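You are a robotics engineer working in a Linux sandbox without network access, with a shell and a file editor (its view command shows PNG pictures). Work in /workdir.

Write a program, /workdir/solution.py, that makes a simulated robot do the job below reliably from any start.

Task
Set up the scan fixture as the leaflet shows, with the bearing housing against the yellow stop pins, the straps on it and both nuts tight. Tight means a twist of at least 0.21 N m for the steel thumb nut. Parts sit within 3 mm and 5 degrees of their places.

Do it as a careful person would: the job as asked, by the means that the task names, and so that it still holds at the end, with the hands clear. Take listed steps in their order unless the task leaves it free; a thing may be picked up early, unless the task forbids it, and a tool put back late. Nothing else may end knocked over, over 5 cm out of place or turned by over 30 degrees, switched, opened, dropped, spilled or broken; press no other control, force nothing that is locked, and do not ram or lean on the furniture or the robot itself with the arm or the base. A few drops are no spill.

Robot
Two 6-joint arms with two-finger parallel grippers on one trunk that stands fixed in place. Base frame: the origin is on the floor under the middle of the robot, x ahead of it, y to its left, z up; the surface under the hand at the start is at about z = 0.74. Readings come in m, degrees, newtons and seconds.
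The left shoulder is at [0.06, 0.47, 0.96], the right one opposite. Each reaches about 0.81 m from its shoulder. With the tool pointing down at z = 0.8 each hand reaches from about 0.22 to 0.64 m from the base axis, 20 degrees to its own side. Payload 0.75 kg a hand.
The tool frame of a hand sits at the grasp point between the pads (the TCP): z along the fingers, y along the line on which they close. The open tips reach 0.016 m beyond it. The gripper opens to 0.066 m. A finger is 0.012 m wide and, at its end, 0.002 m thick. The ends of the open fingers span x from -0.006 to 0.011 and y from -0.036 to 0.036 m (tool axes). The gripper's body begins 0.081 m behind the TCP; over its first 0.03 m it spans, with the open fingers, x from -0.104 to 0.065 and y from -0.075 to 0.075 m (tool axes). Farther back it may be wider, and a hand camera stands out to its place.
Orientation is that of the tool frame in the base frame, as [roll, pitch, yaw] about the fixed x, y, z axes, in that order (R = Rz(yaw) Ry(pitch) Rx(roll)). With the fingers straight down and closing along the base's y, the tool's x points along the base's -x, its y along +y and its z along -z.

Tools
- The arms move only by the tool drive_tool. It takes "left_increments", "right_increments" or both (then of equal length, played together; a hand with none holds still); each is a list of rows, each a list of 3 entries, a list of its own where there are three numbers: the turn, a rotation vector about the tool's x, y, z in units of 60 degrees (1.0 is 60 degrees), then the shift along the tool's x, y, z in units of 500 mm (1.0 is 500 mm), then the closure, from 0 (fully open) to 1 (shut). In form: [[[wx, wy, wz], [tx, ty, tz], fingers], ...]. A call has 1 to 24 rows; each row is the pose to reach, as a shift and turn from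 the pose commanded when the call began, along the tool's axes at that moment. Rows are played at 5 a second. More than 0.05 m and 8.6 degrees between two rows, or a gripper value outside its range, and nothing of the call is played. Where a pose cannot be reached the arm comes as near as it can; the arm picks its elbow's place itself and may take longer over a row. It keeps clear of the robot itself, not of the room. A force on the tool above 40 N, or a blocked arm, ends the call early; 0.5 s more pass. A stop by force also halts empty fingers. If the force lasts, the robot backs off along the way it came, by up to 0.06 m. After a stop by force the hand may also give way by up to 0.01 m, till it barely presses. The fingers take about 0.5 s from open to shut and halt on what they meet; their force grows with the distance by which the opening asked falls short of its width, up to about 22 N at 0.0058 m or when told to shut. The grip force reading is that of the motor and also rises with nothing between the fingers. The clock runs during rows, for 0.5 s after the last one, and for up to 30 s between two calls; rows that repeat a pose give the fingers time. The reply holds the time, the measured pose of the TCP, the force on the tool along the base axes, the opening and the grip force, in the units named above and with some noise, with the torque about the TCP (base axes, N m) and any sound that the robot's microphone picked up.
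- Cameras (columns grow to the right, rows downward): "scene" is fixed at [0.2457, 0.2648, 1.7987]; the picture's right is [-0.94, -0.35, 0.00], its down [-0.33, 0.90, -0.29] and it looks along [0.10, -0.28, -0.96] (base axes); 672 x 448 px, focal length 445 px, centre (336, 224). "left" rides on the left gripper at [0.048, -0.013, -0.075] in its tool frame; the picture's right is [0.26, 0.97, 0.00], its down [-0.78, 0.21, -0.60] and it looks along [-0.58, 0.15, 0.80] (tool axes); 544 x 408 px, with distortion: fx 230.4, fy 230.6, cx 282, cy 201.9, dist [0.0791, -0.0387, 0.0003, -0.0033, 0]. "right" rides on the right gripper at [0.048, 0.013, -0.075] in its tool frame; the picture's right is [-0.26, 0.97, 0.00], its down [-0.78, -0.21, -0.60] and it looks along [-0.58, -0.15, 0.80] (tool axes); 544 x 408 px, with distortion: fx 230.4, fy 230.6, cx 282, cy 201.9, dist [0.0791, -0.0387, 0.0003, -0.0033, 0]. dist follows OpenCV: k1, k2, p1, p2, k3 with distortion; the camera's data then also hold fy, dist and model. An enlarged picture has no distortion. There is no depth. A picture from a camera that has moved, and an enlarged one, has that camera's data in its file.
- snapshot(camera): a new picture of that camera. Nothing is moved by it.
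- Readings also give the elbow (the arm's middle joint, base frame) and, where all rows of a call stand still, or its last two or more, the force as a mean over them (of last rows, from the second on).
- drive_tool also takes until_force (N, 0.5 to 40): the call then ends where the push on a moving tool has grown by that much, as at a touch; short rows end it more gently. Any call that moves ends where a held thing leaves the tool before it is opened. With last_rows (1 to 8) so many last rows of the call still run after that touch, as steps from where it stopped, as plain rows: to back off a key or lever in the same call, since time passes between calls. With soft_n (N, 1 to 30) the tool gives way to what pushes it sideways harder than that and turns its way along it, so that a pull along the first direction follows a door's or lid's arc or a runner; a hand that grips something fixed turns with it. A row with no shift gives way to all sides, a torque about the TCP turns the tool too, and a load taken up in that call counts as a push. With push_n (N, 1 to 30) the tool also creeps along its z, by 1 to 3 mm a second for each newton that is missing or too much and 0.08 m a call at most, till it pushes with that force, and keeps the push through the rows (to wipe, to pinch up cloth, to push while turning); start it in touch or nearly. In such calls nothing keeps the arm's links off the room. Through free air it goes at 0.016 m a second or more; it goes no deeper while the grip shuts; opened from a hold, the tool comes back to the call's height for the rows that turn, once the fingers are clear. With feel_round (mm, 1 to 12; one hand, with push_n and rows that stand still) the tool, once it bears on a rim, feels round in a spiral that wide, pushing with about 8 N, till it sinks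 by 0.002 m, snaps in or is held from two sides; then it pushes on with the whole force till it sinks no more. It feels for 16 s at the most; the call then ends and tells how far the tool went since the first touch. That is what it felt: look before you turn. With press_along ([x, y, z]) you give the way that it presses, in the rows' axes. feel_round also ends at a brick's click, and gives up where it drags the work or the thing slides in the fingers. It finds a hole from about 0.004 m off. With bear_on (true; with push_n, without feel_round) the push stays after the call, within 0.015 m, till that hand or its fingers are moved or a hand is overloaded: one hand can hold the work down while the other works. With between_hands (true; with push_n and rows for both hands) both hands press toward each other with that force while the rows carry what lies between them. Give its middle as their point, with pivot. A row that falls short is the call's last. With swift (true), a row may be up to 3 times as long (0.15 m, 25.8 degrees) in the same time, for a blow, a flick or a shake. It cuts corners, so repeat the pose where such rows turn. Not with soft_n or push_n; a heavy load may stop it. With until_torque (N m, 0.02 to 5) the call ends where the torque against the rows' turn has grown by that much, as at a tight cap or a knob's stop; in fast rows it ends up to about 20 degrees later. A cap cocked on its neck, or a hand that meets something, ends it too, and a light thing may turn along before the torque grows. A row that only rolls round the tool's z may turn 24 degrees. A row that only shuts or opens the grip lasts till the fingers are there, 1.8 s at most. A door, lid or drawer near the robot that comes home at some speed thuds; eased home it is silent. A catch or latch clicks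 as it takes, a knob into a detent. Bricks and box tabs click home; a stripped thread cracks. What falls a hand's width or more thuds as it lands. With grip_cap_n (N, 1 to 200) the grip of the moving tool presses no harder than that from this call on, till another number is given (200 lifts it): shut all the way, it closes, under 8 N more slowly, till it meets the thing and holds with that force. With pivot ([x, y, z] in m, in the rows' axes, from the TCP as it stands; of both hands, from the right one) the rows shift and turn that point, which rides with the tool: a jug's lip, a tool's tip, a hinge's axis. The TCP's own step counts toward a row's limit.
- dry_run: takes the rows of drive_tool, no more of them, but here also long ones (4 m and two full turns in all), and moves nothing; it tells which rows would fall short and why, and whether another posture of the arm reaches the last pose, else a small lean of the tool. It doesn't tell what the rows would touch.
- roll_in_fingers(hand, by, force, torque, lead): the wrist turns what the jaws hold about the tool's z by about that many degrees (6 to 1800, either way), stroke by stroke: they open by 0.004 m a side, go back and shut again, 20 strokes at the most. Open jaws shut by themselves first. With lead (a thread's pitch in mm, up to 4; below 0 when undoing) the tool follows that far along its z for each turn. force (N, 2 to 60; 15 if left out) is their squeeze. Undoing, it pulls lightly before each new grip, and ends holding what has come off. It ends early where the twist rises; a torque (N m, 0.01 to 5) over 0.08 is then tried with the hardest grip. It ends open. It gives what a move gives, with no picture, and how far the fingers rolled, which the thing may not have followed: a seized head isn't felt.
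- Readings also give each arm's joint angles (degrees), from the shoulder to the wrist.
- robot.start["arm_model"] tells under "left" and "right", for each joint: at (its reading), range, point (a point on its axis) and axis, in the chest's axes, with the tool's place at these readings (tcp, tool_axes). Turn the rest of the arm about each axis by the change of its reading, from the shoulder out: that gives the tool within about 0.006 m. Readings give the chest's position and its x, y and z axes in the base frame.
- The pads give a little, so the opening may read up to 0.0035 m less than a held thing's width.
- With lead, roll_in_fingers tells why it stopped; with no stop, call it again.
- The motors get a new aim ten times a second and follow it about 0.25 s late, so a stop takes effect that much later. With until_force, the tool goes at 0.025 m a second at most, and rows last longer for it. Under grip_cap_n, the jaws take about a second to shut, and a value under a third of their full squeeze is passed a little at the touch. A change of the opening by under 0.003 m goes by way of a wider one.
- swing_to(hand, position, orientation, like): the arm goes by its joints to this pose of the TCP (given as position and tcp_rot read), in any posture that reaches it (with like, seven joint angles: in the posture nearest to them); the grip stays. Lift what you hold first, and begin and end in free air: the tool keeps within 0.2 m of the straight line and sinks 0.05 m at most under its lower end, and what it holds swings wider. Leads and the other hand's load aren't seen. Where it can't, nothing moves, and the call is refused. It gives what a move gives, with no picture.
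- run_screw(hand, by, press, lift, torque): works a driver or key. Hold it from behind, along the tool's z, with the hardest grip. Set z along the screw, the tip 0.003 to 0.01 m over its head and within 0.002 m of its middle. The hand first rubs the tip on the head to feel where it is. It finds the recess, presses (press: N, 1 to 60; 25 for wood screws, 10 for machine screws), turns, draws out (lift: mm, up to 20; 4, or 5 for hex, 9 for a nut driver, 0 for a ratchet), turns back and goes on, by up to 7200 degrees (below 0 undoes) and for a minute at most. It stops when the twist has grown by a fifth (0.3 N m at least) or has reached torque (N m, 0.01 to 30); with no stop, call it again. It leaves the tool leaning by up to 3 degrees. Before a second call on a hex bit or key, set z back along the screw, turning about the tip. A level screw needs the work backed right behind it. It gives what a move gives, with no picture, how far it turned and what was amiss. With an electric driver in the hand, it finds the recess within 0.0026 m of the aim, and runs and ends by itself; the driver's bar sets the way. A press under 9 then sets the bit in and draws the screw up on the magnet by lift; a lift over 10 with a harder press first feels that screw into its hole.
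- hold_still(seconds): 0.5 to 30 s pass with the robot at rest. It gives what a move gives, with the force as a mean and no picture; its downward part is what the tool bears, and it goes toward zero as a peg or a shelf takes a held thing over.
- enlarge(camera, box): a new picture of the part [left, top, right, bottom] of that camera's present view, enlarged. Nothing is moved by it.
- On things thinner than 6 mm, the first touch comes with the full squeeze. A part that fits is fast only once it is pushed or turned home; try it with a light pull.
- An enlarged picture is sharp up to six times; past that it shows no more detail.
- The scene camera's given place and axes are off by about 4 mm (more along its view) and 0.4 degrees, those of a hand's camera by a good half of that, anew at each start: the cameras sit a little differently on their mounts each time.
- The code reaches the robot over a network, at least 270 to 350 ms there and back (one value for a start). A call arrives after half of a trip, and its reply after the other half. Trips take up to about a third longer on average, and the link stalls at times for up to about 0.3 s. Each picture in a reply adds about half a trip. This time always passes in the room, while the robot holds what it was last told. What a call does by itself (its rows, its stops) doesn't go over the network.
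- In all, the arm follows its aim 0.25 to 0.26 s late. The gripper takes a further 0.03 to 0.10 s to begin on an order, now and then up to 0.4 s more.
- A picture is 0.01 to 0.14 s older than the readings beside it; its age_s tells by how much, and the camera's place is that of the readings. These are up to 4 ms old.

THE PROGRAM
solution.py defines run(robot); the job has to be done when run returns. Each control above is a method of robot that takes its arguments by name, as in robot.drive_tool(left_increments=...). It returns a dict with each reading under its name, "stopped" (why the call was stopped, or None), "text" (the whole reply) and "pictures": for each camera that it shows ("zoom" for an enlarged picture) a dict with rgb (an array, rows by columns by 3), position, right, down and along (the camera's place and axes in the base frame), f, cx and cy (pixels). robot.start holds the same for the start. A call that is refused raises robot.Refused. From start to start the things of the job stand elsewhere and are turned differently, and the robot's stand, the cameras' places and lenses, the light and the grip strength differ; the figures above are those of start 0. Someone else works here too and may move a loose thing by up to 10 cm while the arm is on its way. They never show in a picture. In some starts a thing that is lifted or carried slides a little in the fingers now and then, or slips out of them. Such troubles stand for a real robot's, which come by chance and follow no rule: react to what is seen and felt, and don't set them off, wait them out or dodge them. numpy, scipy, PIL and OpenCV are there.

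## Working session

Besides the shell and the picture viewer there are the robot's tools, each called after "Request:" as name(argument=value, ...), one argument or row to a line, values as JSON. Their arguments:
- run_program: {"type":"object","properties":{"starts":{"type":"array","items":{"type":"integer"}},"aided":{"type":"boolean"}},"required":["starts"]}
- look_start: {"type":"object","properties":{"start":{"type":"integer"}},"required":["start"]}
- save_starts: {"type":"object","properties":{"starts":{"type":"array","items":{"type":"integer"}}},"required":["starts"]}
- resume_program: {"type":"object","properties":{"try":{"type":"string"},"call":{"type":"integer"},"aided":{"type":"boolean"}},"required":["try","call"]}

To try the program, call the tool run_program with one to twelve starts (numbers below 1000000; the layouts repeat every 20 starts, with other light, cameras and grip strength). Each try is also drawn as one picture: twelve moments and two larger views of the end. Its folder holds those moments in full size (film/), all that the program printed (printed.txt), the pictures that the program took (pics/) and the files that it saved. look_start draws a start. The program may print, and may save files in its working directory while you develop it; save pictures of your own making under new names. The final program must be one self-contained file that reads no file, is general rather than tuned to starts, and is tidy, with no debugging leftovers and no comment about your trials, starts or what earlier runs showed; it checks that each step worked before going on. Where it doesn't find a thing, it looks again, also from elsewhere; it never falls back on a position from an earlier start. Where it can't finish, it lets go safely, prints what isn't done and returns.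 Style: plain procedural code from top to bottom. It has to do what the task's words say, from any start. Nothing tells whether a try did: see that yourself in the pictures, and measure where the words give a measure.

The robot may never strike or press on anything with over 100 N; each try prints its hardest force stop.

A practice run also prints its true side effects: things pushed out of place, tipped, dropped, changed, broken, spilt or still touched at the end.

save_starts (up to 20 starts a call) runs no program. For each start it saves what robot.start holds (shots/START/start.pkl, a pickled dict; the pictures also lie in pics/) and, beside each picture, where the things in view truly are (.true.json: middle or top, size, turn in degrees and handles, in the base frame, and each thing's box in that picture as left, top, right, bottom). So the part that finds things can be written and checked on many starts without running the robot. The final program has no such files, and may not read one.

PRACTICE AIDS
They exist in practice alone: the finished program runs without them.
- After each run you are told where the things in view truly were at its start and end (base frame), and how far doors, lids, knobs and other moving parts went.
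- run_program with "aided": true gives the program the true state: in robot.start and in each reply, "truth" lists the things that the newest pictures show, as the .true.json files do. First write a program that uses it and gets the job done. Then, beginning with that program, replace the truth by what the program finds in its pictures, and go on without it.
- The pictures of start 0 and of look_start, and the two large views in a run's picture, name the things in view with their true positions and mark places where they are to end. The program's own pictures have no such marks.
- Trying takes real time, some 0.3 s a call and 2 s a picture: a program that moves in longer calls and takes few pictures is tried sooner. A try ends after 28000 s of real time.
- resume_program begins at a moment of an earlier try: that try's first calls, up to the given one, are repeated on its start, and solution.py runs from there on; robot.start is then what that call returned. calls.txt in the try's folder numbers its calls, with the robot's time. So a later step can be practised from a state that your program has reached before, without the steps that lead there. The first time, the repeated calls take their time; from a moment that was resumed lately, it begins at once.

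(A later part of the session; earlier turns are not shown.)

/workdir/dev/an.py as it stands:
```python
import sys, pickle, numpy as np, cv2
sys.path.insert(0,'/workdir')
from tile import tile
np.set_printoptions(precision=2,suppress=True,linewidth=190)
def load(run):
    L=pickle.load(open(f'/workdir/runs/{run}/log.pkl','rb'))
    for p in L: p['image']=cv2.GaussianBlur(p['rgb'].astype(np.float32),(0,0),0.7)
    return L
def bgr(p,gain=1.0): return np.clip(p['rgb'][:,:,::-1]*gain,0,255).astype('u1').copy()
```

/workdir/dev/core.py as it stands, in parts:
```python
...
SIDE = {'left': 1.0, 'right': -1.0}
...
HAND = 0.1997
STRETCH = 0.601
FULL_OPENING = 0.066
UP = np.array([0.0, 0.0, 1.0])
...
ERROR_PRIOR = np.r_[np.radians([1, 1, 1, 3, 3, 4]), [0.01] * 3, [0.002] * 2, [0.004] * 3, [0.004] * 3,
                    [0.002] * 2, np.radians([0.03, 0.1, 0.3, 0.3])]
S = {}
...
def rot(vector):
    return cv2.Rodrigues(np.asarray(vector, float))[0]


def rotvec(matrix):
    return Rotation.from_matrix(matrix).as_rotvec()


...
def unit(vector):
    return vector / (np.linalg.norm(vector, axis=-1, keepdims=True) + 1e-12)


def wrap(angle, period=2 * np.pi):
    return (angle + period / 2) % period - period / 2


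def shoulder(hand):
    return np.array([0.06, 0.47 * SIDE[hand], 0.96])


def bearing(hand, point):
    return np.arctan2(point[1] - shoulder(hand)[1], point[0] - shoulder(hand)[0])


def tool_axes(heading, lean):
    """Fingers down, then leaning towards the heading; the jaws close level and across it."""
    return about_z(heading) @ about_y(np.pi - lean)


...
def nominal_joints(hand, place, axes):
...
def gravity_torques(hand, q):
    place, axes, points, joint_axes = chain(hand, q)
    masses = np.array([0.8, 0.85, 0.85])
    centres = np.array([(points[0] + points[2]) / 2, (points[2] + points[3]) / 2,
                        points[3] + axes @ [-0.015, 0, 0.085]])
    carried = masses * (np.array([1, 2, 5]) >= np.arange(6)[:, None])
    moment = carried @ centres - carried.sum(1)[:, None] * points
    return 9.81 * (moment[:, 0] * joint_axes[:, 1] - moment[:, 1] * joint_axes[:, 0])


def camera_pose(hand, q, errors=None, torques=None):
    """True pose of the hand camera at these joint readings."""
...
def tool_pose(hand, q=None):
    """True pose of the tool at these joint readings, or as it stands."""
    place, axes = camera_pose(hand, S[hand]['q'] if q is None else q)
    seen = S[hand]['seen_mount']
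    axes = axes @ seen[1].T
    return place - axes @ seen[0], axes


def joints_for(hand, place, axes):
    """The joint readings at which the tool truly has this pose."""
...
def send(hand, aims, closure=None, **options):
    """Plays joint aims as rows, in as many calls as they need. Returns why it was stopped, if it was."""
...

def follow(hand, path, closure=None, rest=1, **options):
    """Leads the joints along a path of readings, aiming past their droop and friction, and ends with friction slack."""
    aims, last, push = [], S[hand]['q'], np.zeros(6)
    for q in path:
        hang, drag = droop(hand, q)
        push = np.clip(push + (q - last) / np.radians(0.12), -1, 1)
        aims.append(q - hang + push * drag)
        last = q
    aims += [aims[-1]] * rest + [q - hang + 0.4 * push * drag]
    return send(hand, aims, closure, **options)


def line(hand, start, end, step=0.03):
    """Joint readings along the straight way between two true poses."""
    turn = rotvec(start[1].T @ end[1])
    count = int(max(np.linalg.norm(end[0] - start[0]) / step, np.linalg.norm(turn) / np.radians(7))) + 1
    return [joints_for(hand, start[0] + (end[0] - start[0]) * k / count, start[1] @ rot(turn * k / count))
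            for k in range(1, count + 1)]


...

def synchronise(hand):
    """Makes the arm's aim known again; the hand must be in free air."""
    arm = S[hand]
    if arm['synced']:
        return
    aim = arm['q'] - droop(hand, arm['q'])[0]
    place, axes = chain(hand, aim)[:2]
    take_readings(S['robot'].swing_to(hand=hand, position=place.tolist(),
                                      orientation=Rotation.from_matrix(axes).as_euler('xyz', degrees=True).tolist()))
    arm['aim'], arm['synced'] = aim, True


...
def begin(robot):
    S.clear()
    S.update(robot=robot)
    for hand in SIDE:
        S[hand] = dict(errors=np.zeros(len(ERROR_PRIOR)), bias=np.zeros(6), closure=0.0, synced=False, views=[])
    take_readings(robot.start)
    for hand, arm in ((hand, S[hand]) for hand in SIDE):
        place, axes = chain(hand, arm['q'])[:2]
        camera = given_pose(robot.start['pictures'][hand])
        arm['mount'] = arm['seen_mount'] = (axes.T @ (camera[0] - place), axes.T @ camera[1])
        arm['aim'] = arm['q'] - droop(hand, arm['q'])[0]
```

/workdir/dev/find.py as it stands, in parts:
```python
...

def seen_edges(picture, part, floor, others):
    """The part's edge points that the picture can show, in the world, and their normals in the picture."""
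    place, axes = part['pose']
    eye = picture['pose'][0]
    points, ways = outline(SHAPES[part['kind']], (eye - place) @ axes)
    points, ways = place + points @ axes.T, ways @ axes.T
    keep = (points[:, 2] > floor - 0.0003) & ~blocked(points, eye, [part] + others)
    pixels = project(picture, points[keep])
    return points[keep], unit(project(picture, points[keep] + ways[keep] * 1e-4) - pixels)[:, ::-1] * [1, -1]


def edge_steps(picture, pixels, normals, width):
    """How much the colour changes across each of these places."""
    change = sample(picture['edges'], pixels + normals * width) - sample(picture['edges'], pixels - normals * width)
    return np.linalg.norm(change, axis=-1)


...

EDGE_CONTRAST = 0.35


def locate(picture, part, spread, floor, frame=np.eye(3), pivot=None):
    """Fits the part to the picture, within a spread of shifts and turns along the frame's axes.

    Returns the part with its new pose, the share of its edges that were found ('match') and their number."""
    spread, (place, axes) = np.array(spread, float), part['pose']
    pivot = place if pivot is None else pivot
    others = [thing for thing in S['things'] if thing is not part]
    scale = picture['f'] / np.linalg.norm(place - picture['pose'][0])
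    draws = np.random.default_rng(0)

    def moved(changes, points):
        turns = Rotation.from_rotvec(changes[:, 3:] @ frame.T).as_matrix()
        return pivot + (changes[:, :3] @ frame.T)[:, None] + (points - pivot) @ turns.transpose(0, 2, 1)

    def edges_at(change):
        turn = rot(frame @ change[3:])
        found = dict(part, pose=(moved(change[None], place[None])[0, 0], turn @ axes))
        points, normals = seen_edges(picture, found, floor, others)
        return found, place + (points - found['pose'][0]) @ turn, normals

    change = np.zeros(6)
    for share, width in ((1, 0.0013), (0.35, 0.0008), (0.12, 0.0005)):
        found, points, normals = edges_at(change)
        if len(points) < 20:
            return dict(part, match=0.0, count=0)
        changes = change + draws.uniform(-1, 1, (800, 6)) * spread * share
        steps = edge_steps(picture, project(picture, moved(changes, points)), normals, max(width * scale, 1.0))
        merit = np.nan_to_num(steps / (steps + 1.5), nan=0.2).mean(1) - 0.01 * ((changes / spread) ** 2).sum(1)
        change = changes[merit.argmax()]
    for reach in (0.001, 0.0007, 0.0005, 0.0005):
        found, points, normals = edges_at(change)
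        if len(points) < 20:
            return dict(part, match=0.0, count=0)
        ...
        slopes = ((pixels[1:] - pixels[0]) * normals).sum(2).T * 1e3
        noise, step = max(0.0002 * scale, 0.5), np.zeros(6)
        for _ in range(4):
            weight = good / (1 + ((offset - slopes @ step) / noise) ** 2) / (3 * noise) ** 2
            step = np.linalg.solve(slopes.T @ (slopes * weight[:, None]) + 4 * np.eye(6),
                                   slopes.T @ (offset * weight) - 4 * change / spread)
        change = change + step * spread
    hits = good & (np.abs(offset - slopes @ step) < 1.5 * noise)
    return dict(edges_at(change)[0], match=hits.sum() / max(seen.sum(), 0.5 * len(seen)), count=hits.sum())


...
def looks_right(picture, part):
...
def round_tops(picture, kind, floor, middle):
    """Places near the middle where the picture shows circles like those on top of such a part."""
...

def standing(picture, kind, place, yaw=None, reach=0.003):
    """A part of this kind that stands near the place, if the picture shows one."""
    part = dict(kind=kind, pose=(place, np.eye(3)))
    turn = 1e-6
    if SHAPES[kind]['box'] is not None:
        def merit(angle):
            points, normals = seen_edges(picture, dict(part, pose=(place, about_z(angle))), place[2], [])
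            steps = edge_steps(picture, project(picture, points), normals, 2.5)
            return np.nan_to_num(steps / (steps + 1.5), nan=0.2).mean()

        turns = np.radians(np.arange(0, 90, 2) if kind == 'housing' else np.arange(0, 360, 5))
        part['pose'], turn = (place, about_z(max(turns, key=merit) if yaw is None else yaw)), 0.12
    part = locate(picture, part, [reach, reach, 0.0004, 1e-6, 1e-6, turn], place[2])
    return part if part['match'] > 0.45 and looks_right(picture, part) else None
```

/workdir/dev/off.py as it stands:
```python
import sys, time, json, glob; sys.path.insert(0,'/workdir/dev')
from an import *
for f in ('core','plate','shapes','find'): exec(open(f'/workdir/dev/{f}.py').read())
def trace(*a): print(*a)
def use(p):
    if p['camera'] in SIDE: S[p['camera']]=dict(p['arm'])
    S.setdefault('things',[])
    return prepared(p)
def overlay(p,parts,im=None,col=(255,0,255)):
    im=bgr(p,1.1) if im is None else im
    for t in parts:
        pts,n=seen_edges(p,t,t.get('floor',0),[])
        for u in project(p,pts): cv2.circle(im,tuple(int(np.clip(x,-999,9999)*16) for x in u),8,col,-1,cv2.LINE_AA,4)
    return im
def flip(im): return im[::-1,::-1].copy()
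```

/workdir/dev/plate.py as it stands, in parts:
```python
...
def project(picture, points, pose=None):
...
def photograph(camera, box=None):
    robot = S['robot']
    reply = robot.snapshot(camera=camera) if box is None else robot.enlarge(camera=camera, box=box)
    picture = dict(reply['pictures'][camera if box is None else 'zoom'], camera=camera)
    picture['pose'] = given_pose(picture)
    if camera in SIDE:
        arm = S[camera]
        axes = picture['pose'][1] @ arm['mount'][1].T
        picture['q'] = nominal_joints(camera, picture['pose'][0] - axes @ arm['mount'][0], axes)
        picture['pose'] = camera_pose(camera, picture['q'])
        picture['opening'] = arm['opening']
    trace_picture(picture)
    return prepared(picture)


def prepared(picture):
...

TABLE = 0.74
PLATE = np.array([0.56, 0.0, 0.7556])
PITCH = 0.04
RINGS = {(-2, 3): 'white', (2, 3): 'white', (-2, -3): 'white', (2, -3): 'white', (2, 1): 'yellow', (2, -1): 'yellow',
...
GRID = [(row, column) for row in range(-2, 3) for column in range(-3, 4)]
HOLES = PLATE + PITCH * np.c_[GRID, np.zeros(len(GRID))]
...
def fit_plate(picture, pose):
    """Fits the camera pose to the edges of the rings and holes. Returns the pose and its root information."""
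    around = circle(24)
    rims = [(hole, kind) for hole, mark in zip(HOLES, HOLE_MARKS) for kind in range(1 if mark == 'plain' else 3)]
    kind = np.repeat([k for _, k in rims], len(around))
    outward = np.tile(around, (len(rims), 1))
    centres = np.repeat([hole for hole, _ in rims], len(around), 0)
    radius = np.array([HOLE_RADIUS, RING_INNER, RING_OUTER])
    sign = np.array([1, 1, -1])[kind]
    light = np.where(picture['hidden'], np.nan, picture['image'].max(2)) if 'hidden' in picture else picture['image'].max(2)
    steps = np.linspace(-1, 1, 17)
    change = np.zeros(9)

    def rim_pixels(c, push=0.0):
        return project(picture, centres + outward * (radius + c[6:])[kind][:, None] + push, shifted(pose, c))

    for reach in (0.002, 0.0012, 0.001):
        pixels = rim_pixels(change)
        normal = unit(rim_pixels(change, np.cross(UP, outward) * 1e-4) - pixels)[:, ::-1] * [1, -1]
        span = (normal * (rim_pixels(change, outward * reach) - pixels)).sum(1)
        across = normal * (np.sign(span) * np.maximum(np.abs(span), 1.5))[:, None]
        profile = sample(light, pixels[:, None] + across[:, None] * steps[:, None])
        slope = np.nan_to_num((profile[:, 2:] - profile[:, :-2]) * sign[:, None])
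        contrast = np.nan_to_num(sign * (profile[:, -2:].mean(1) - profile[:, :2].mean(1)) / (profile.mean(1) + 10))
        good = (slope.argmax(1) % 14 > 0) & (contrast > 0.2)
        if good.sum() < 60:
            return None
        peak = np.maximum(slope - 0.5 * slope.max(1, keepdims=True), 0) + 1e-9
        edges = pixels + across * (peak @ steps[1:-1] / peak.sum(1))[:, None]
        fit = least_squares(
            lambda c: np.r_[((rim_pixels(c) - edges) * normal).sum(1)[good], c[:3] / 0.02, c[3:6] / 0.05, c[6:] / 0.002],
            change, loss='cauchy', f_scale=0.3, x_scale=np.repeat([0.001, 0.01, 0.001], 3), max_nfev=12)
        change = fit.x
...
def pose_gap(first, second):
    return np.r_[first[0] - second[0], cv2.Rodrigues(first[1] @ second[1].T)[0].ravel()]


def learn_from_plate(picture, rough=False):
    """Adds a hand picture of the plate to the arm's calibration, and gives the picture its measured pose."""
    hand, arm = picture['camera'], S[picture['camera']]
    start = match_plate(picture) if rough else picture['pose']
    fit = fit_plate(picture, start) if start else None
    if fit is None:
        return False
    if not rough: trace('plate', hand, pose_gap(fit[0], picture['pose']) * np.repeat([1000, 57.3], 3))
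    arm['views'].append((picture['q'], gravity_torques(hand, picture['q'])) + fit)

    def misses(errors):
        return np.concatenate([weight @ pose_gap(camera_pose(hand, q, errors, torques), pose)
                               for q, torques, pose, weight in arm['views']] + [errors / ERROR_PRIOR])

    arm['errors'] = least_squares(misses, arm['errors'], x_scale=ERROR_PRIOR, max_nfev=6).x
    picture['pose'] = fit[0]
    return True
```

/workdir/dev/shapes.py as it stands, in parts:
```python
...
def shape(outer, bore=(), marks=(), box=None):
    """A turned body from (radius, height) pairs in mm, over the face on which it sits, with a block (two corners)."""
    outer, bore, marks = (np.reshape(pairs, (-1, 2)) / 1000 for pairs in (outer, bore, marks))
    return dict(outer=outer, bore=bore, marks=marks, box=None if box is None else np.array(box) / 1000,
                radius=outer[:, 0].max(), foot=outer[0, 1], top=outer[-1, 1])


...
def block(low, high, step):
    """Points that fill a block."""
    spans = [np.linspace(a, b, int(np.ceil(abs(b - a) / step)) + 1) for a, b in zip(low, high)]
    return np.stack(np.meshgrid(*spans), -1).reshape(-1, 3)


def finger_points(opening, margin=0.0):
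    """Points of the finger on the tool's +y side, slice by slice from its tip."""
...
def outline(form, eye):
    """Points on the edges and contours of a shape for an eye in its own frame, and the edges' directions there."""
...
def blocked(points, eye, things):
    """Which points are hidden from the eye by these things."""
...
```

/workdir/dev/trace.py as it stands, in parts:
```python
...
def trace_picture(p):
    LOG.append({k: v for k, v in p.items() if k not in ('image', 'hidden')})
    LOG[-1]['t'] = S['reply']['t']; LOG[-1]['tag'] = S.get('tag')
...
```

View /tmp/t.png

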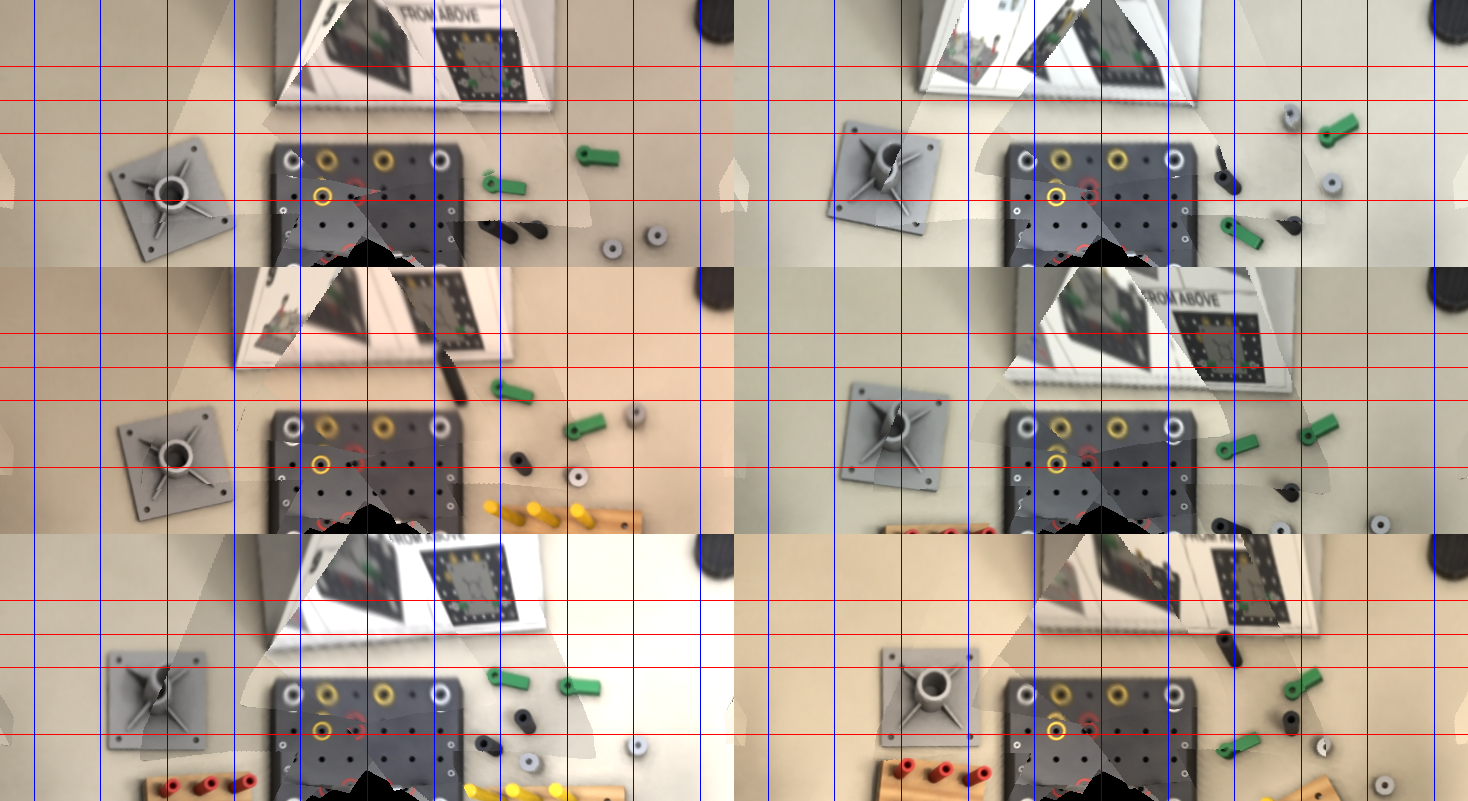

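```bash
cd /workdir && python - <<'E'
s=open('dev/core.py').read()
s=s.replace("""    masses = np.array([0.8, 0.85, 0.85])
    centres = np.array([(points[0] + points[2]) / 2, (points[2] + points[3]) / 2,
                        points[3] + axes @ [-0.015, 0, 0.085]])
    carried = masses * (np.array([1, 2, 5]) >= np.arange(6)[:, None])""","""    masses = np.array([0.8, 0.85, 0.85, S[hand]['load']])
    centres = np.array([(points[0] + points[2]) / 2, (points[2] + points[3]) / 2,
                        points[3] + axes @ [-0.015, 0, 0.085], place + axes[:, 2] * 0.008])
    carried = masses * (np.array([1, 2, 5, 5]) >= np.arange(6)[:, None])""")
a=s.index('def line('); b=s.index('def synchronise')
s=s[:a]+'''def heading_of(axes):
    return np.arctan2(-axes[0, 1], axes[1, 1])


def stretch(hand, pose):
    """How far the wrist is from the shoulder."""
    return np.linalg.norm(pose[0] - pose[1][:, 2] * HAND - shoulder(hand))


def within_reach(hand, pose):
    """The pose, drawn towards the shoulder as far as the arm needs it."""
    wrist = pose[0] - pose[1][:, 2] * HAND - shoulder(hand)
    excess = np.hypot(*wrist[:2]) - np.sqrt(STRETCH ** 2 - wrist[2] ** 2)
    return pose[0] - unit(wrist * [1, 1, 0]) * max(excess, 0), pose[1]


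def raised(pose, height):
    return pose[0] + UP * height, pose[1]


def line(hand, start, end, step=0.03):
    """Joint readings along the straight way between two true poses."""
    headings = [bearing(hand, place) + wrap(heading_of(axes) - bearing(hand, place)) for place, axes in (start, end)]
    first, last = about_z(-headings[0]) @ start[1], about_z(-headings[1]) @ end[1]
    tilt, swing = rotvec(first.T @ last), headings[1] - headings[0]
    count = int(max(np.linalg.norm(end[0] - start[0]) / step, np.linalg.norm([*tilt, swing]) / np.radians(7))) + 1
    poses = [(start[0] + (end[0] - start[0]) * share, about_z(headings[0] + swing * share) @ first @ rot(tilt * share))
             for share in np.arange(1, count + 1) / count]
    return [joints_for(hand, *within_reach(hand, pose)) for pose in poses]


def way(hand, *legs):
    """Joint readings along straight legs from where the tool is; each leg is a pose and a step length."""
    path, last = [], tool_pose(hand)
    for pose, step in legs:
        path += line(hand, last, pose, step)
        last = pose
    return path


def move(hand, pose, step=0.02, **options):
    return follow(hand, way(hand, (pose, step)), **options)


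'''+s[b:]
s=s.replace("STRETCH = 0.601","STRETCH = 0.603")
s=s.replace("S.update(robot=robot)","S.update(robot=robot, things=[], blocks=[])")
s=s.replace("closure=0.0, synced=False, views=[])","closure=0.0, synced=False, views=[],\n                       load=0.0, held=None, home=False)")
s=s.replace("""    aims += [aims[-1]] * rest + [q - hang + 0.4 * push * drag]
    return send(hand, aims, closure, **options)""","""    aims += [aims[-1]] * rest + [q - hang + 0.4 * push * drag]
    stopped = send(hand, aims, closure, **options)
    if learn and not stopped:
        S[hand]['bias'] = np.clip(S[hand]['bias'] + learn * (S[hand]['q'] - q), -0.02, 0.02)
    return stopped""").replace("def follow(hand, path, closure=None, rest=1, **options):","def follow(hand, path, closure=None, rest=1, learn=0.0, **options):")
open('dev/core.py','w').write(s)

s=open('dev/plate.py').read()
s=s.replace("""    light = np.where(picture['hidden'], np.nan, picture['image'].max(2)) if 'hidden' in picture else picture['image'].max(2)
""","""    light = np.where(np.isnan(picture['edges'][..., 0]), np.nan, picture['image'].max(2))
    open_to_view = ~np.any([blocked(centres + outward * (radius[kind][:, None] + margin), pose[0], S['things'])
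                            for margin in (-0.0015, 0.0015)], 0)
""")
s=s.replace("good = (slope.argmax(1) % 14 > 0) & (contrast > 0.2)","good = (slope.argmax(1) % 14 > 0) & (contrast > 0.2) & open_to_view")
s=s.replace("""    arm['views'].append((picture['q'], gravity_torques(hand, picture['q'])) + fit)

    def misses(errors):
        return np.concatenate([weight @ pose_gap(camera_pose(hand, q, errors, torques), pose)
                               for q, torques, pose, weight in arm['views']] + [errors / ERROR_PRIOR])
""","""    view = (picture['q'], gravity_torques(hand, picture['q'])) + fit
    arm['views'] = arm['views'][:6] + arm['views'][6:][-5:] + [view]

    def misses(errors):
        gaps = [weight @ pose_gap(camera_pose(hand, q, errors, torques), pose) for q, torques, pose, weight in arm['views']]
        return np.concatenate(gaps + [gaps[-1], errors / ERROR_PRIOR])
""")
s=s.replace("""    trace_picture(picture)
    return prepared(picture)
""","""        if arm['held']:
            arm['held']['pose'] = held_pose(camera)
    trace_picture(picture)
    return prepared(picture)


def close_up(hand, points, margin):
    \"\"\"An enlarged picture round these points.\"\"\"
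    pose = camera_pose(hand, S[hand]['q'])
    lens = S['robot'].start['pictures'][hand]
    pixels = project(lens, points[:, None] + np.vstack([np.eye(3), -np.eye(3)]) * margin, pose).reshape(-1, 2)
    size = np.array(lens['rgb'].shape[1::-1], float)
    half = size / 2 * np.clip((np.ptp(pixels, axis=0) / size).max(), 1 / 6, 0.8)
    middle = np.clip((pixels.min(0) + pixels.max(0)) / 2, half, size - half)
    return photograph(hand, [*(middle - half).tolist(), *(middle + half).tolist()])
""")
s=s.replace("TABLE = 0.74\n","TABLE = 0.74\nRACK = 0.761\n")
open('dev/plate.py','w').write(s)

s=open('dev/find.py').read()
s=s.replace('''def seen_edges(picture, part, floor, others):
    """The part's edge points that the picture can show, in the world, and their normals in the picture."""''','''EDGE_CONTRAST = 0.35


def seen_edges(picture, part, floor, others):
    """The part's edge points that the picture can show, their normals in it, and their number with nothing in the way."""''')
s=s.replace("""

EDGE_CONTRAST = 0.35


def locate""","""

def locate""")
s=s.replace("""    keep = (points[:, 2] > floor - 0.0003) & ~blocked(points, eye, [part] + others)
    pixels = project(picture, points[keep])
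    return points[keep], unit(project(picture, points[keep] + ways[keep] * 1e-4) - pixels)[:, ::-1] * [1, -1]""","""    facing = (points[:, 2] > floor - 0.0003) & ~blocked(points, eye, [part])
    keep = facing & ~blocked(points, eye, others)
    along = project(picture, points[keep] + ways[keep] * 1e-4) - project(picture, points[keep])
    return points[keep], unit(along)[:, ::-1] * [1, -1], facing.sum()""")
s=s.replace("def locate(picture, part, spread, floor, frame=np.eye(3), pivot=None):","def locate(picture, part, spread, floor, frame=np.eye(3), pivot=None, instead=None):")
s=s.replace("others = [thing for thing in S['things'] if thing is not part]","others = [thing for thing in S['things'] if thing is not part and thing is not instead]")
s=s.replace("""        points, normals = seen_edges(picture, found, floor, others)
        return found, place + (points - found['pose'][0]) @ turn, normals""","""        points, normals, found['count'] = seen_edges(picture, found, floor, others)
        return found, place + (points - found['pose'][0]) @ turn, normals""")
s=s.replace("return dict(part, match=0.0, count=0)","return dict(part, match=0.0)")
s=s.replace("return dict(edges_at(change)[0], match=hits.sum() / max(seen.sum(), 0.5 * len(seen)), count=hits.sum())","return dict(edges_at(change)[0], match=hits.sum() / max(seen.sum(), 0.6 * found['count']))")
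s=s.replace("Returns the part with its new pose, the share of its edges that were found ('match') and their number.","Returns the part with its new pose and the share of its edges that were found ('match').")
a=s.index('def standing(')
s=s[:a]+'''def best_yaw(picture, kind, place):
    def merit(angle):
        points, normals, _ = seen_edges(picture, dict(kind=kind, pose=(place, about_z(angle))), place[2], [])
        steps = edge_steps(picture, project(picture, points), normals, 2.5)
        return np.nan_to_num(steps / (steps + 1.5), nan=0.2).mean()

    return max(np.radians(np.arange(0, 90, 2) if kind == 'housing' else np.arange(0, 360, 5)), key=merit)


def standing(picture, part, reach, instead=None):
    """The part, fitted upright within reach of its supposed place, if the picture shows it there."""
    turn = 1e-6 if SHAPES[part['kind']]['box'] is None else 0.12
    found = locate(picture, part, [reach, reach, 0.0005, 1e-6, 1e-6, turn], part['pose'][0][2], instead=instead)
    return found if found['match'] > 0.5 and looks_right(picture, found) else None


def loose(kind):
    return [thing for thing in S['things'] if thing['kind'] == kind and thing['state'] == 'loose']


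def forget(part):
    S['things'] = [thing for thing in S['things'] if thing is not part]


def missing(kind):
    return STOCK[kind] - sum(thing['kind'] == kind for thing in S['things'])


def take_stock(picture, kind, middle):
    """Notes the parts of this kind that stand in a rack or on the table in the picture."""
    floor = RACK if SHAPES[kind]['foot'] < 0 else TABLE
    for place in round_tops(picture, kind, floor, middle):
        part = dict(kind=kind, pose=(place, np.eye(3)), state='loose', seen=S['reply']['t'])
        known = [thing for thing in S['things'] if np.linalg.norm((thing['pose'][0] - place)[:2]) < 0.015]
        same = next((thing for thing in known if thing['kind'] == kind and thing['state'] == 'loose'), None)
        if (known and not same) or place[0] > 0.8 or block_gaps(place[None] + UP * 0.002).min() < 0.001:
            continue
        if not looks_right(picture, part):
            continue
        if SHAPES[kind]['box'] is not None:
            part['pose'] = (place, about_z(best_yaw(picture, kind, place)))
        found = standing(picture, part, 0.002, same)
        if found and same:
            same.update(found)
        elif found and (missing(kind) > 0 or found['match'] > 0.6):
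            trace('found', kind, found['pose'][0] * 1000, round(found['match'], 2))
            S['things'].append(found)
            if missing(kind) < 0:
                forget(min(loose(kind), key=lambda thing: (thing['seen'], thing['match'])))
'''
open('dev/find.py','w').write(s)
s=open('dev/off.py').read().replace("pts,n=seen_edges","pts,n,_=seen_edges").replace("('core','plate','shapes','find')","('core','plate','shapes','find','plan')").replace("S[p['camera']]=dict(p['arm'])","S[p['camera']]=dict(p['arm'],load=0)")
open('dev/off.py','w').write(s)
E
cat > dev/plan.py <<'E'


# ---------------------------------------------------------------- planning grips

STOCK = {'post': 4, 'pin': 3, 'standoff': 3, 'sleeve': 2, 'strap': 2, 'housing': 1, 'nut': 2, 'button': 3}

# Where a part is gripped: the height on the part, and the place on the pads (tool x and z) that its axis crosses.
GRIPS = {'post': (0.030, 0.002, 0.008), 'pin': (0.032, 0.002, 0.005), 'standoff': (0.015, 0.002, 0.007),
         'sleeve': (0.030, 0.002, 0.005), 'strap': (0.005, 0.003, 0.012), 'housing': (0.031, 0.002, 0.007),
         'nut': (0.012, 0.0, 0.009), 'button': (0.005, 0.003, 0.012)}
BODY_POINTS = np.vstack([block(low, high, 12) for low, high in BODY]) / 1000
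WANTED_ROOM = 0.012


def box_gap(points, low, high):
    beyond = np.maximum(low - points, points - high)
    return np.linalg.norm(np.maximum(beyond, 0), axis=-1) + np.minimum(beyond.max(-1), 0)


def block_gaps(points):
    """Distances of points from the plate and the racks."""
    return np.array([box_gap((points - place) @ axes, -half, half) for place, axes, half in S['blocks']])


def thing_gaps(points, thing):
    form, (place, axes) = SHAPES[thing['kind']], thing['pose']
    local = (points - place) @ axes
    flat = np.stack([np.hypot(local[:, 0], local[:, 1]), local[:, 2]], 1)
    gaps = box_gap(flat, np.array([-1, 0]), np.array([form['radius'], form['top']]))
    return gaps if form['box'] is None else np.minimum(gaps, box_gap(local, *form['box']))


def gripper_points(opening):
    finger = np.vstack(finger_points(opening))
    return np.vstack([finger, finger * [1, -1, 1], BODY_POINTS])


def opening_for(kind):
    return min(2 * SHAPES[kind]['radius'] + (0.03 if kind == 'housing' else 0.016), FULL_OPENING)


def grip_pose(kind, place, heading, lean):
    """The tool pose that grips an upright part at this place, with the fingertips clear of what it stands on."""
    height, x, z = GRIPS[kind]
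    axes = tool_axes(heading, lean)
    height = max(height, (0.009 - x) * np.sin(lean) + (0.016 - z) * np.cos(lean) + 0.001)
    return place + UP * height - axes @ [x, 0, z], axes


def rise_for(kind, place):
    """How far a part must be lifted to come free."""
    if any(np.linalg.norm((place - stud)[:2]) < 0.01 for stud in STUDS):
        return STUDS[0][2] + SHAPES['stud']['top'] - place[2]
    return -SHAPES[kind]['foot']


def grip_cost(hand, part, place, heading, lean, points):
    """What speaks against gripping the part at this place in this way; infinite where it can't be done."""
    pose = grip_pose(part['kind'], place, heading, lean)
    reach = max(stretch(hand, raised(pose, height)) for height in (0, rise_for(part['kind'], place) + 0.01))
    off = wrap(heading - bearing(hand, place))
    if reach > STRETCH or abs(off) > np.radians(150):
        return np.inf
    q = nominal_joints(hand, *pose)
    if not 0.4 < q[4] < 2.0 or abs(q[5]) > 2.8:
        return np.inf
    points = pose[0] + points @ pose[1].T
    near = [thing for thing in S['things'] if thing is not part and np.linalg.norm(thing['pose'][0] - pose[0]) < 0.22
            and not (np.linalg.norm((thing['pose'][0] - place)[:2]) < 0.01 or place[2] > 0.79 > thing['pose'][0][2]
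                     + SHAPES[thing['kind']]['top'] - 0.005)]
    high = points[points[:, 2] > place[2] + 0.008]
    gaps = [thing_gaps(high if thing['kind'] == 'housing' else points, thing).min() for thing in near]
    gaps += [gap for gap, (middle, _, half) in zip(block_gaps(points).min(1), S['blocks'])
             if middle[2] + half[2] > place[2] + 0.003]
    room = min(gaps + [points[-len(BODY_POINTS):, 2].min() - max(TABLE, min(place[2], RACK))])
    towards_leaflet = (points[:, 0] - 0.725 - 0.2 * (points[:, 2] - TABLE))[np.abs(points[:, 1]) < 0.35].max(initial=-1)
    if room < 0.001:
        return np.inf
    return (3 * max(1 - room / WANTED_ROOM, 0) ** 2 + 100 * max(towards_leaflet, 0) + 60 * max(reach - 0.585, 0)
            + 1.5 * lean ** 2 + 0.1 * off ** 2 + (lean * off) ** 2)


def plan_grip(hand, part, start, end, final):
    """The best way for one hand to take a part from one upright pose to another: cost, lean and both headings."""
    kind = part['kind']
    points = gripper_points(opening_for(kind))
    turn = wrap(yaw_of(end) - yaw_of(start))
    best = (np.inf, 0, 0, 0)
    for lean in np.radians([0, 1.5, 3] if kind == 'nut' and final else np.arange(0, 52, 3)):
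        if 1.5 * lean ** 2 * 2 > best[0]:
            break
        if kind == 'strap':
            askew = np.radians([0, 10, -10, 20, -20] + [30, -30, 40, -40] * (not final))
            choices = [(yaw_of(start) + flip + angle, 4 * angle ** 2) for flip in (0, np.pi) for angle in askew]
        else:
            choices = [(bearing(hand, start[0]) + angle, 0) for angle in np.radians(np.arange(-90, 91, 10))]
        takes = [(grip_cost(hand, part, start[0], heading, lean, points) + cost, heading) for heading, cost in choices]
        takes = [take for take in takes if take[0] < best[0]]
        if SHAPES[kind]['box'] is None and takes:
            puts = [(grip_cost(hand, part, end[0], heading, lean, points), heading)
                    for heading in bearing(hand, end[0]) + np.radians(np.arange(-90, 91, 10))]
            pairs = [(min(takes), min(puts))]
        else:
            pairs = [(take, (grip_cost(hand, part, end[0], take[1] + turn, lean, points), take[1] + turn)) for take in takes]
        best = min([best] + [(take[0] + put[0], lean, take[1], put[1]) for take, put in pairs])
    return best


def yaw_of(pose):
    return np.arctan2(pose[1][1, 0], pose[1][0, 0])


def resting_places(part):
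    """Free places that both hands reach, where a part can stand between two grips."""
    form = SHAPES[part['kind']]
    if form['foot'] < 0:
        places = [hole for hole in HOLES if hole[0] < 0.5]
    else:
        places = [np.array([x, y, TABLE]) for x, y in ((0.38, 0), (0.34, -0.03), (0.39, -0.06), (0.33, -0.1), (0.3, 0.01))]
    yaws = np.radians([0, 45, 90, 135, 180, -45, -90, -135] if part['kind'] == 'strap' else [0])
    for pose in ((place, about_z(yaw)) for place in places for yaw in yaws):
        body = pose[0] + outline(form, UP)[0] @ pose[1].T
        gaps = [thing_gaps(body, thing).min() for thing in S['things'] if thing is not part]
        gaps += [] if form['foot'] < 0 else [block_gaps(body).min()]
        if min(gaps) > 0.008 and np.linalg.norm(pose[0] - part['pose'][0]) > 0.01:
            yield pose


def plan_route(part, seat):
    """The next leg on the part's best way to its seat: the cost of the whole way, the hand, its grip, where it ends."""
    start = part['pose']
    legs = [(plan_grip(hand, part, start, seat, True), hand) for hand in SIDE]
    routes = [(grip[0], hand, grip, seat) for grip, hand in legs]
    if min(route[0] for route in routes) > REGRIP_COST:
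        first = min(SIDE, key=lambda hand: np.linalg.norm(start[0] - shoulder(hand)))
        second = min(SIDE, key=lambda hand: np.linalg.norm(seat[0] - shoulder(hand)))
        for rest in resting_places(part):
            onward = plan_grip(second, part, rest, seat, True)[0] + REGRIP_COST
            if onward < min(route[0] for route in routes):
                grip = plan_grip(first, part, start, rest, False)
                routes.append((grip[0] + onward, first, grip, rest))
    return min(routes, key=lambda route: route[0])


REGRIP_COST = 2.0


def hole(row, column):
    return HOLES[GRID.index((row, column))]


STUDS = [PLATE + [-0.04, 0.1, 0], PLATE + [-0.04, -0.1, 0]]


def upright(place, yaw=0.0):
    return np.array(place, float), about_z(yaw)


def seats():
    """The leaflet's steps in their order, as a kind of part and the pose in which it is to sit."""
    red = [hole(1, 0), hole(-1, -1), hole(-1, 1)]
    steps = [('standoff', upright(place)) for place in red]
    steps += [('button', upright(place + UP * SHAPES['standoff']['top'])) for place in red]
    steps += [('pin', upright(hole(*cell))) for cell in ((2, 1), (1, 2), (2, -1))]
    steps += [('sleeve', upright(stud)) for stud in STUDS]
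    steps += [('housing', upright(PLATE + [0.0004, 0.0004, SHAPES['standoff']['top'] + SHAPES['button']['top']]))]
    steps += [('strap', upright(stud + UP * SHAPES['sleeve']['top'], -np.sign(stud[1]) * np.pi / 2)) for stud in STUDS]
    steps += [('nut', upright(stud + UP * (SHAPES['sleeve']['top'] + SHAPES['strap']['top']))) for stud in STUDS]
    return steps + [('post', upright(hole(*cell))) for cell in ((2, 3), (-2, 3), (2, -3), (-2, -3))]


def note_fixed_things():
    S['things'] += [dict(kind='stud', pose=upright(stud), state='fixed') for stud in STUDS]
    S['blocks'].append((PLATE - UP * 0.01, np.eye(3), np.array([0.105, 0.145, 0.01])))


def note_rack(kinds):
    places = np.array([part['pose'][0][:2] for kind in kinds for part in loose(kind)], np.float32)
    middle, size, angle = cv2.minAreaRect(places)
    S['blocks'].append((np.r_[middle, RACK - 0.015], about_z(np.radians(angle)), np.r_[np.add(size, 0.054) / 2, 0.015]))
E
cat > /tmp/a.py <<'E'
exec(open('/workdir/dev/off.py').read())
trace=lambda *a:None
K={'left':['standoff','button','housing'],'right':['post','pin','sleeve','strap','nut']}
for s in map(int,sys.argv[1:]):
    L=load(f'009_start{s}'); t0=time.time(); S.clear(); S.update(things=[],blocks=[],reply={'t':0}); note_fixed_things()
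    for i,p in enumerate(L):
        if p['tag']!='scan' or p['camera']=='scene': continue
        use(p); S['reply']['t']=p['t']
        for kind in K[p['camera']]:
            if (p.get('dist') is None)==(kind=='housing'): continue
            take_stock(p,kind,p['pose'][0]+p['pose'][1][:,2]*0.2)
    print('start',s,'%.0fs'%(time.time()-t0),{k:missing(k) for k in STOCK if missing(k)})
    note_rack(['standoff','button']); note_rack(['pin','post'])
    for kind,seat in seats():
        out=''; t0=time.time()
        if kind=='housing': seat=upright(seat[0],np.round(yaw_of(loose(kind)[0]['pose'])/(np.pi/2))*np.pi/2)
        for _ in range(3):
            if not loose(kind): break
            R=[(plan_route(t,seat),t) for t in loose(kind)]; (c,h,g,end),t=min(R,key=lambda r:r[0][0])
            out+=' | %s c%.1f lean %.0f dh %.0f,%.0f -> (%d,%d,%d)'%(h[0],g[0],np.degrees(g[1]),np.degrees(wrap(g[2]-bearing(h,t['pose'][0]))),np.degrees(wrap(g[3]-bearing(h,end[0]))),*(end[0][:2]*1000),np.degrees(yaw_of(end)))
            t['pose']=end
            if end is seat: t['state']='set'; break
        print('  %-8s %2.0fs'%(kind,time.time()-t0),out)
E
(python /tmp/a.py 0 > /tmp/o1 2>&1 & python /tmp/a.py 2 > /tmp/o2 2>&1; wait); cat /tmp/o1 /tmp/o2
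```

```text
start 0 9s {'post': 1}
  standoff  1s  | l c1.7 lean 42 dh 20,10 -> (600,0,0)
  standoff  1s  | l c1.0 lean 30 dh -40,0 -> (520,-40,0)
  standoff  0s  | l c0.4 lean 15 dh 0,30 -> (520,40,0)
  button    1s  | l c1.5 lean 39 dh 20,0 -> (600,0,0)
  button    0s  | l c1.0 lean 30 dh 40,0 -> (520,-40,0)
  button    0s  | l c0.3 lean 15 dh -30,10 -> (520,40,0)
  pin      19s  | r c0.0 lean 0 dh 0,0 -> (480,-120,0) | l c1.9 lean 45 dh 0,-10 -> (640,40,0)
  pin      18s  | r c0.0 lean 6 dh 0,0 -> (480,-40,0) | l c0.6 lean 24 dh 0,0 -> (600,80,0)
  pin       5s  | r c2.1 lean 39 dh 30,0 -> (640,-40,0)
  sleeve    8s  | r c0.0 lean 0 dh 30,0 -> (380,0,0) | l c0.0 lean 6 dh 0,0 -> (520,100,0)
  sleeve    0s  | r c0.0 lean 6 dh 0,0 -> (520,-100,0)
  housing   0s  | l c1.3 lean 30 dh -20,-16 -> (560,0,0)
  strap    24s  | r c0.6 lean 18 dh 46,17 -> (300,10,-90) | l c0.2 lean 6 dh -28,-51 -> (520,100,-90)
  strap    13s  | r c1.2 lean 15 dh 52,64 -> (390,-60,-45) | r c0.5 lean 6 dh -96,51 -> (520,-100,90)
  nut       3s  | r c0.0 lean 0 dh 0,0 -> (380,0,0) | l c0.1 lean 3 dh 0,0 -> (520,100,0)
  nut       0s  | r c0.1 lean 3 dh 0,0 -> (520,-100,0)
  post      5s  | l c3.0 lean 48 dh 0,-20 -> (640,120,0)
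  post      2s  | r c2.3 lean 42 dh -20,-10 -> (480,120,0)
  post      0s  | r c0.9 lean 27 dh -40,0 -> (640,-120,0)
  post      0s 
start 2 10s {}
  standoff  1s  | r c1.7 lean 42 dh -10,-10 -> (600,0,0)
  standoff  1s  | l c1.0 lean 30 dh 40,0 -> (520,-40,0)
  standoff  0s  | l c0.4 lean 15 dh 0,30 -> (520,40,0)
  button    1s  | r c1.4 lean 39 dh 0,0 -> (600,0,0)
  button    0s  | l c1.0 lean 30 dh -40,0 -> (520,-40,0)
  button    0s  | l c0.3 lean 15 dh -30,10 -> (520,40,0)
  pin       9s  | l c3.0 lean 51 dh 0,-20 -> (640,40,0)
  pin      17s  | r c0.0 lean 6 dh 0,0 -> (480,-40,0) | l c0.6 lean 24 dh 0,0 -> (600,80,0)
  pin       5s  | r c2.8 lean 39 dh 60,0 -> (640,-40,0)
  sleeve    7s  | r c0.0 lean 0 dh 0,0 -> (380,0,0) | l c0.0 lean 6 dh 0,0 -> (520,100,0)
  sleeve    1s  | r c0.1 lean 12 dh 0,0 -> (520,-100,0)
  housing   0s  | l c1.1 lean 33 dh -20,20 -> (560,0,90)
  strap    25s  | r c0.0 lean 0 dh 30,27 -> (300,10,-90) | l c0.2 lean 6 dh -28,-51 -> (520,100,-90)
  strap     7s  | r c2.2 lean 27 dh -51,71 -> (520,-100,90)
  nut       3s  | r c0.0 lean 0 dh 0,0 -> (380,0,0) | l c0.1 lean 3 dh 0,0 -> (520,100,0)
  nut       3s  | r c0.9 lean 30 dh -10,-20 -> (380,0,0) | r c0.1 lean 3 dh 0,0 -> (520,-100,0)
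  post      7s  | l c2.6 lean 48 dh 0,-20 -> (640,120,0)
  post      3s  | r c2.3 lean 42 dh 20,-10 -> (480,120,0)
  post      0s  | r c0.9 lean 27 dh -40,0 -> (640,-120,0)
  post      0s  | r c0.0 lean 0 dh 0,0 -> (480,-120,0)
```

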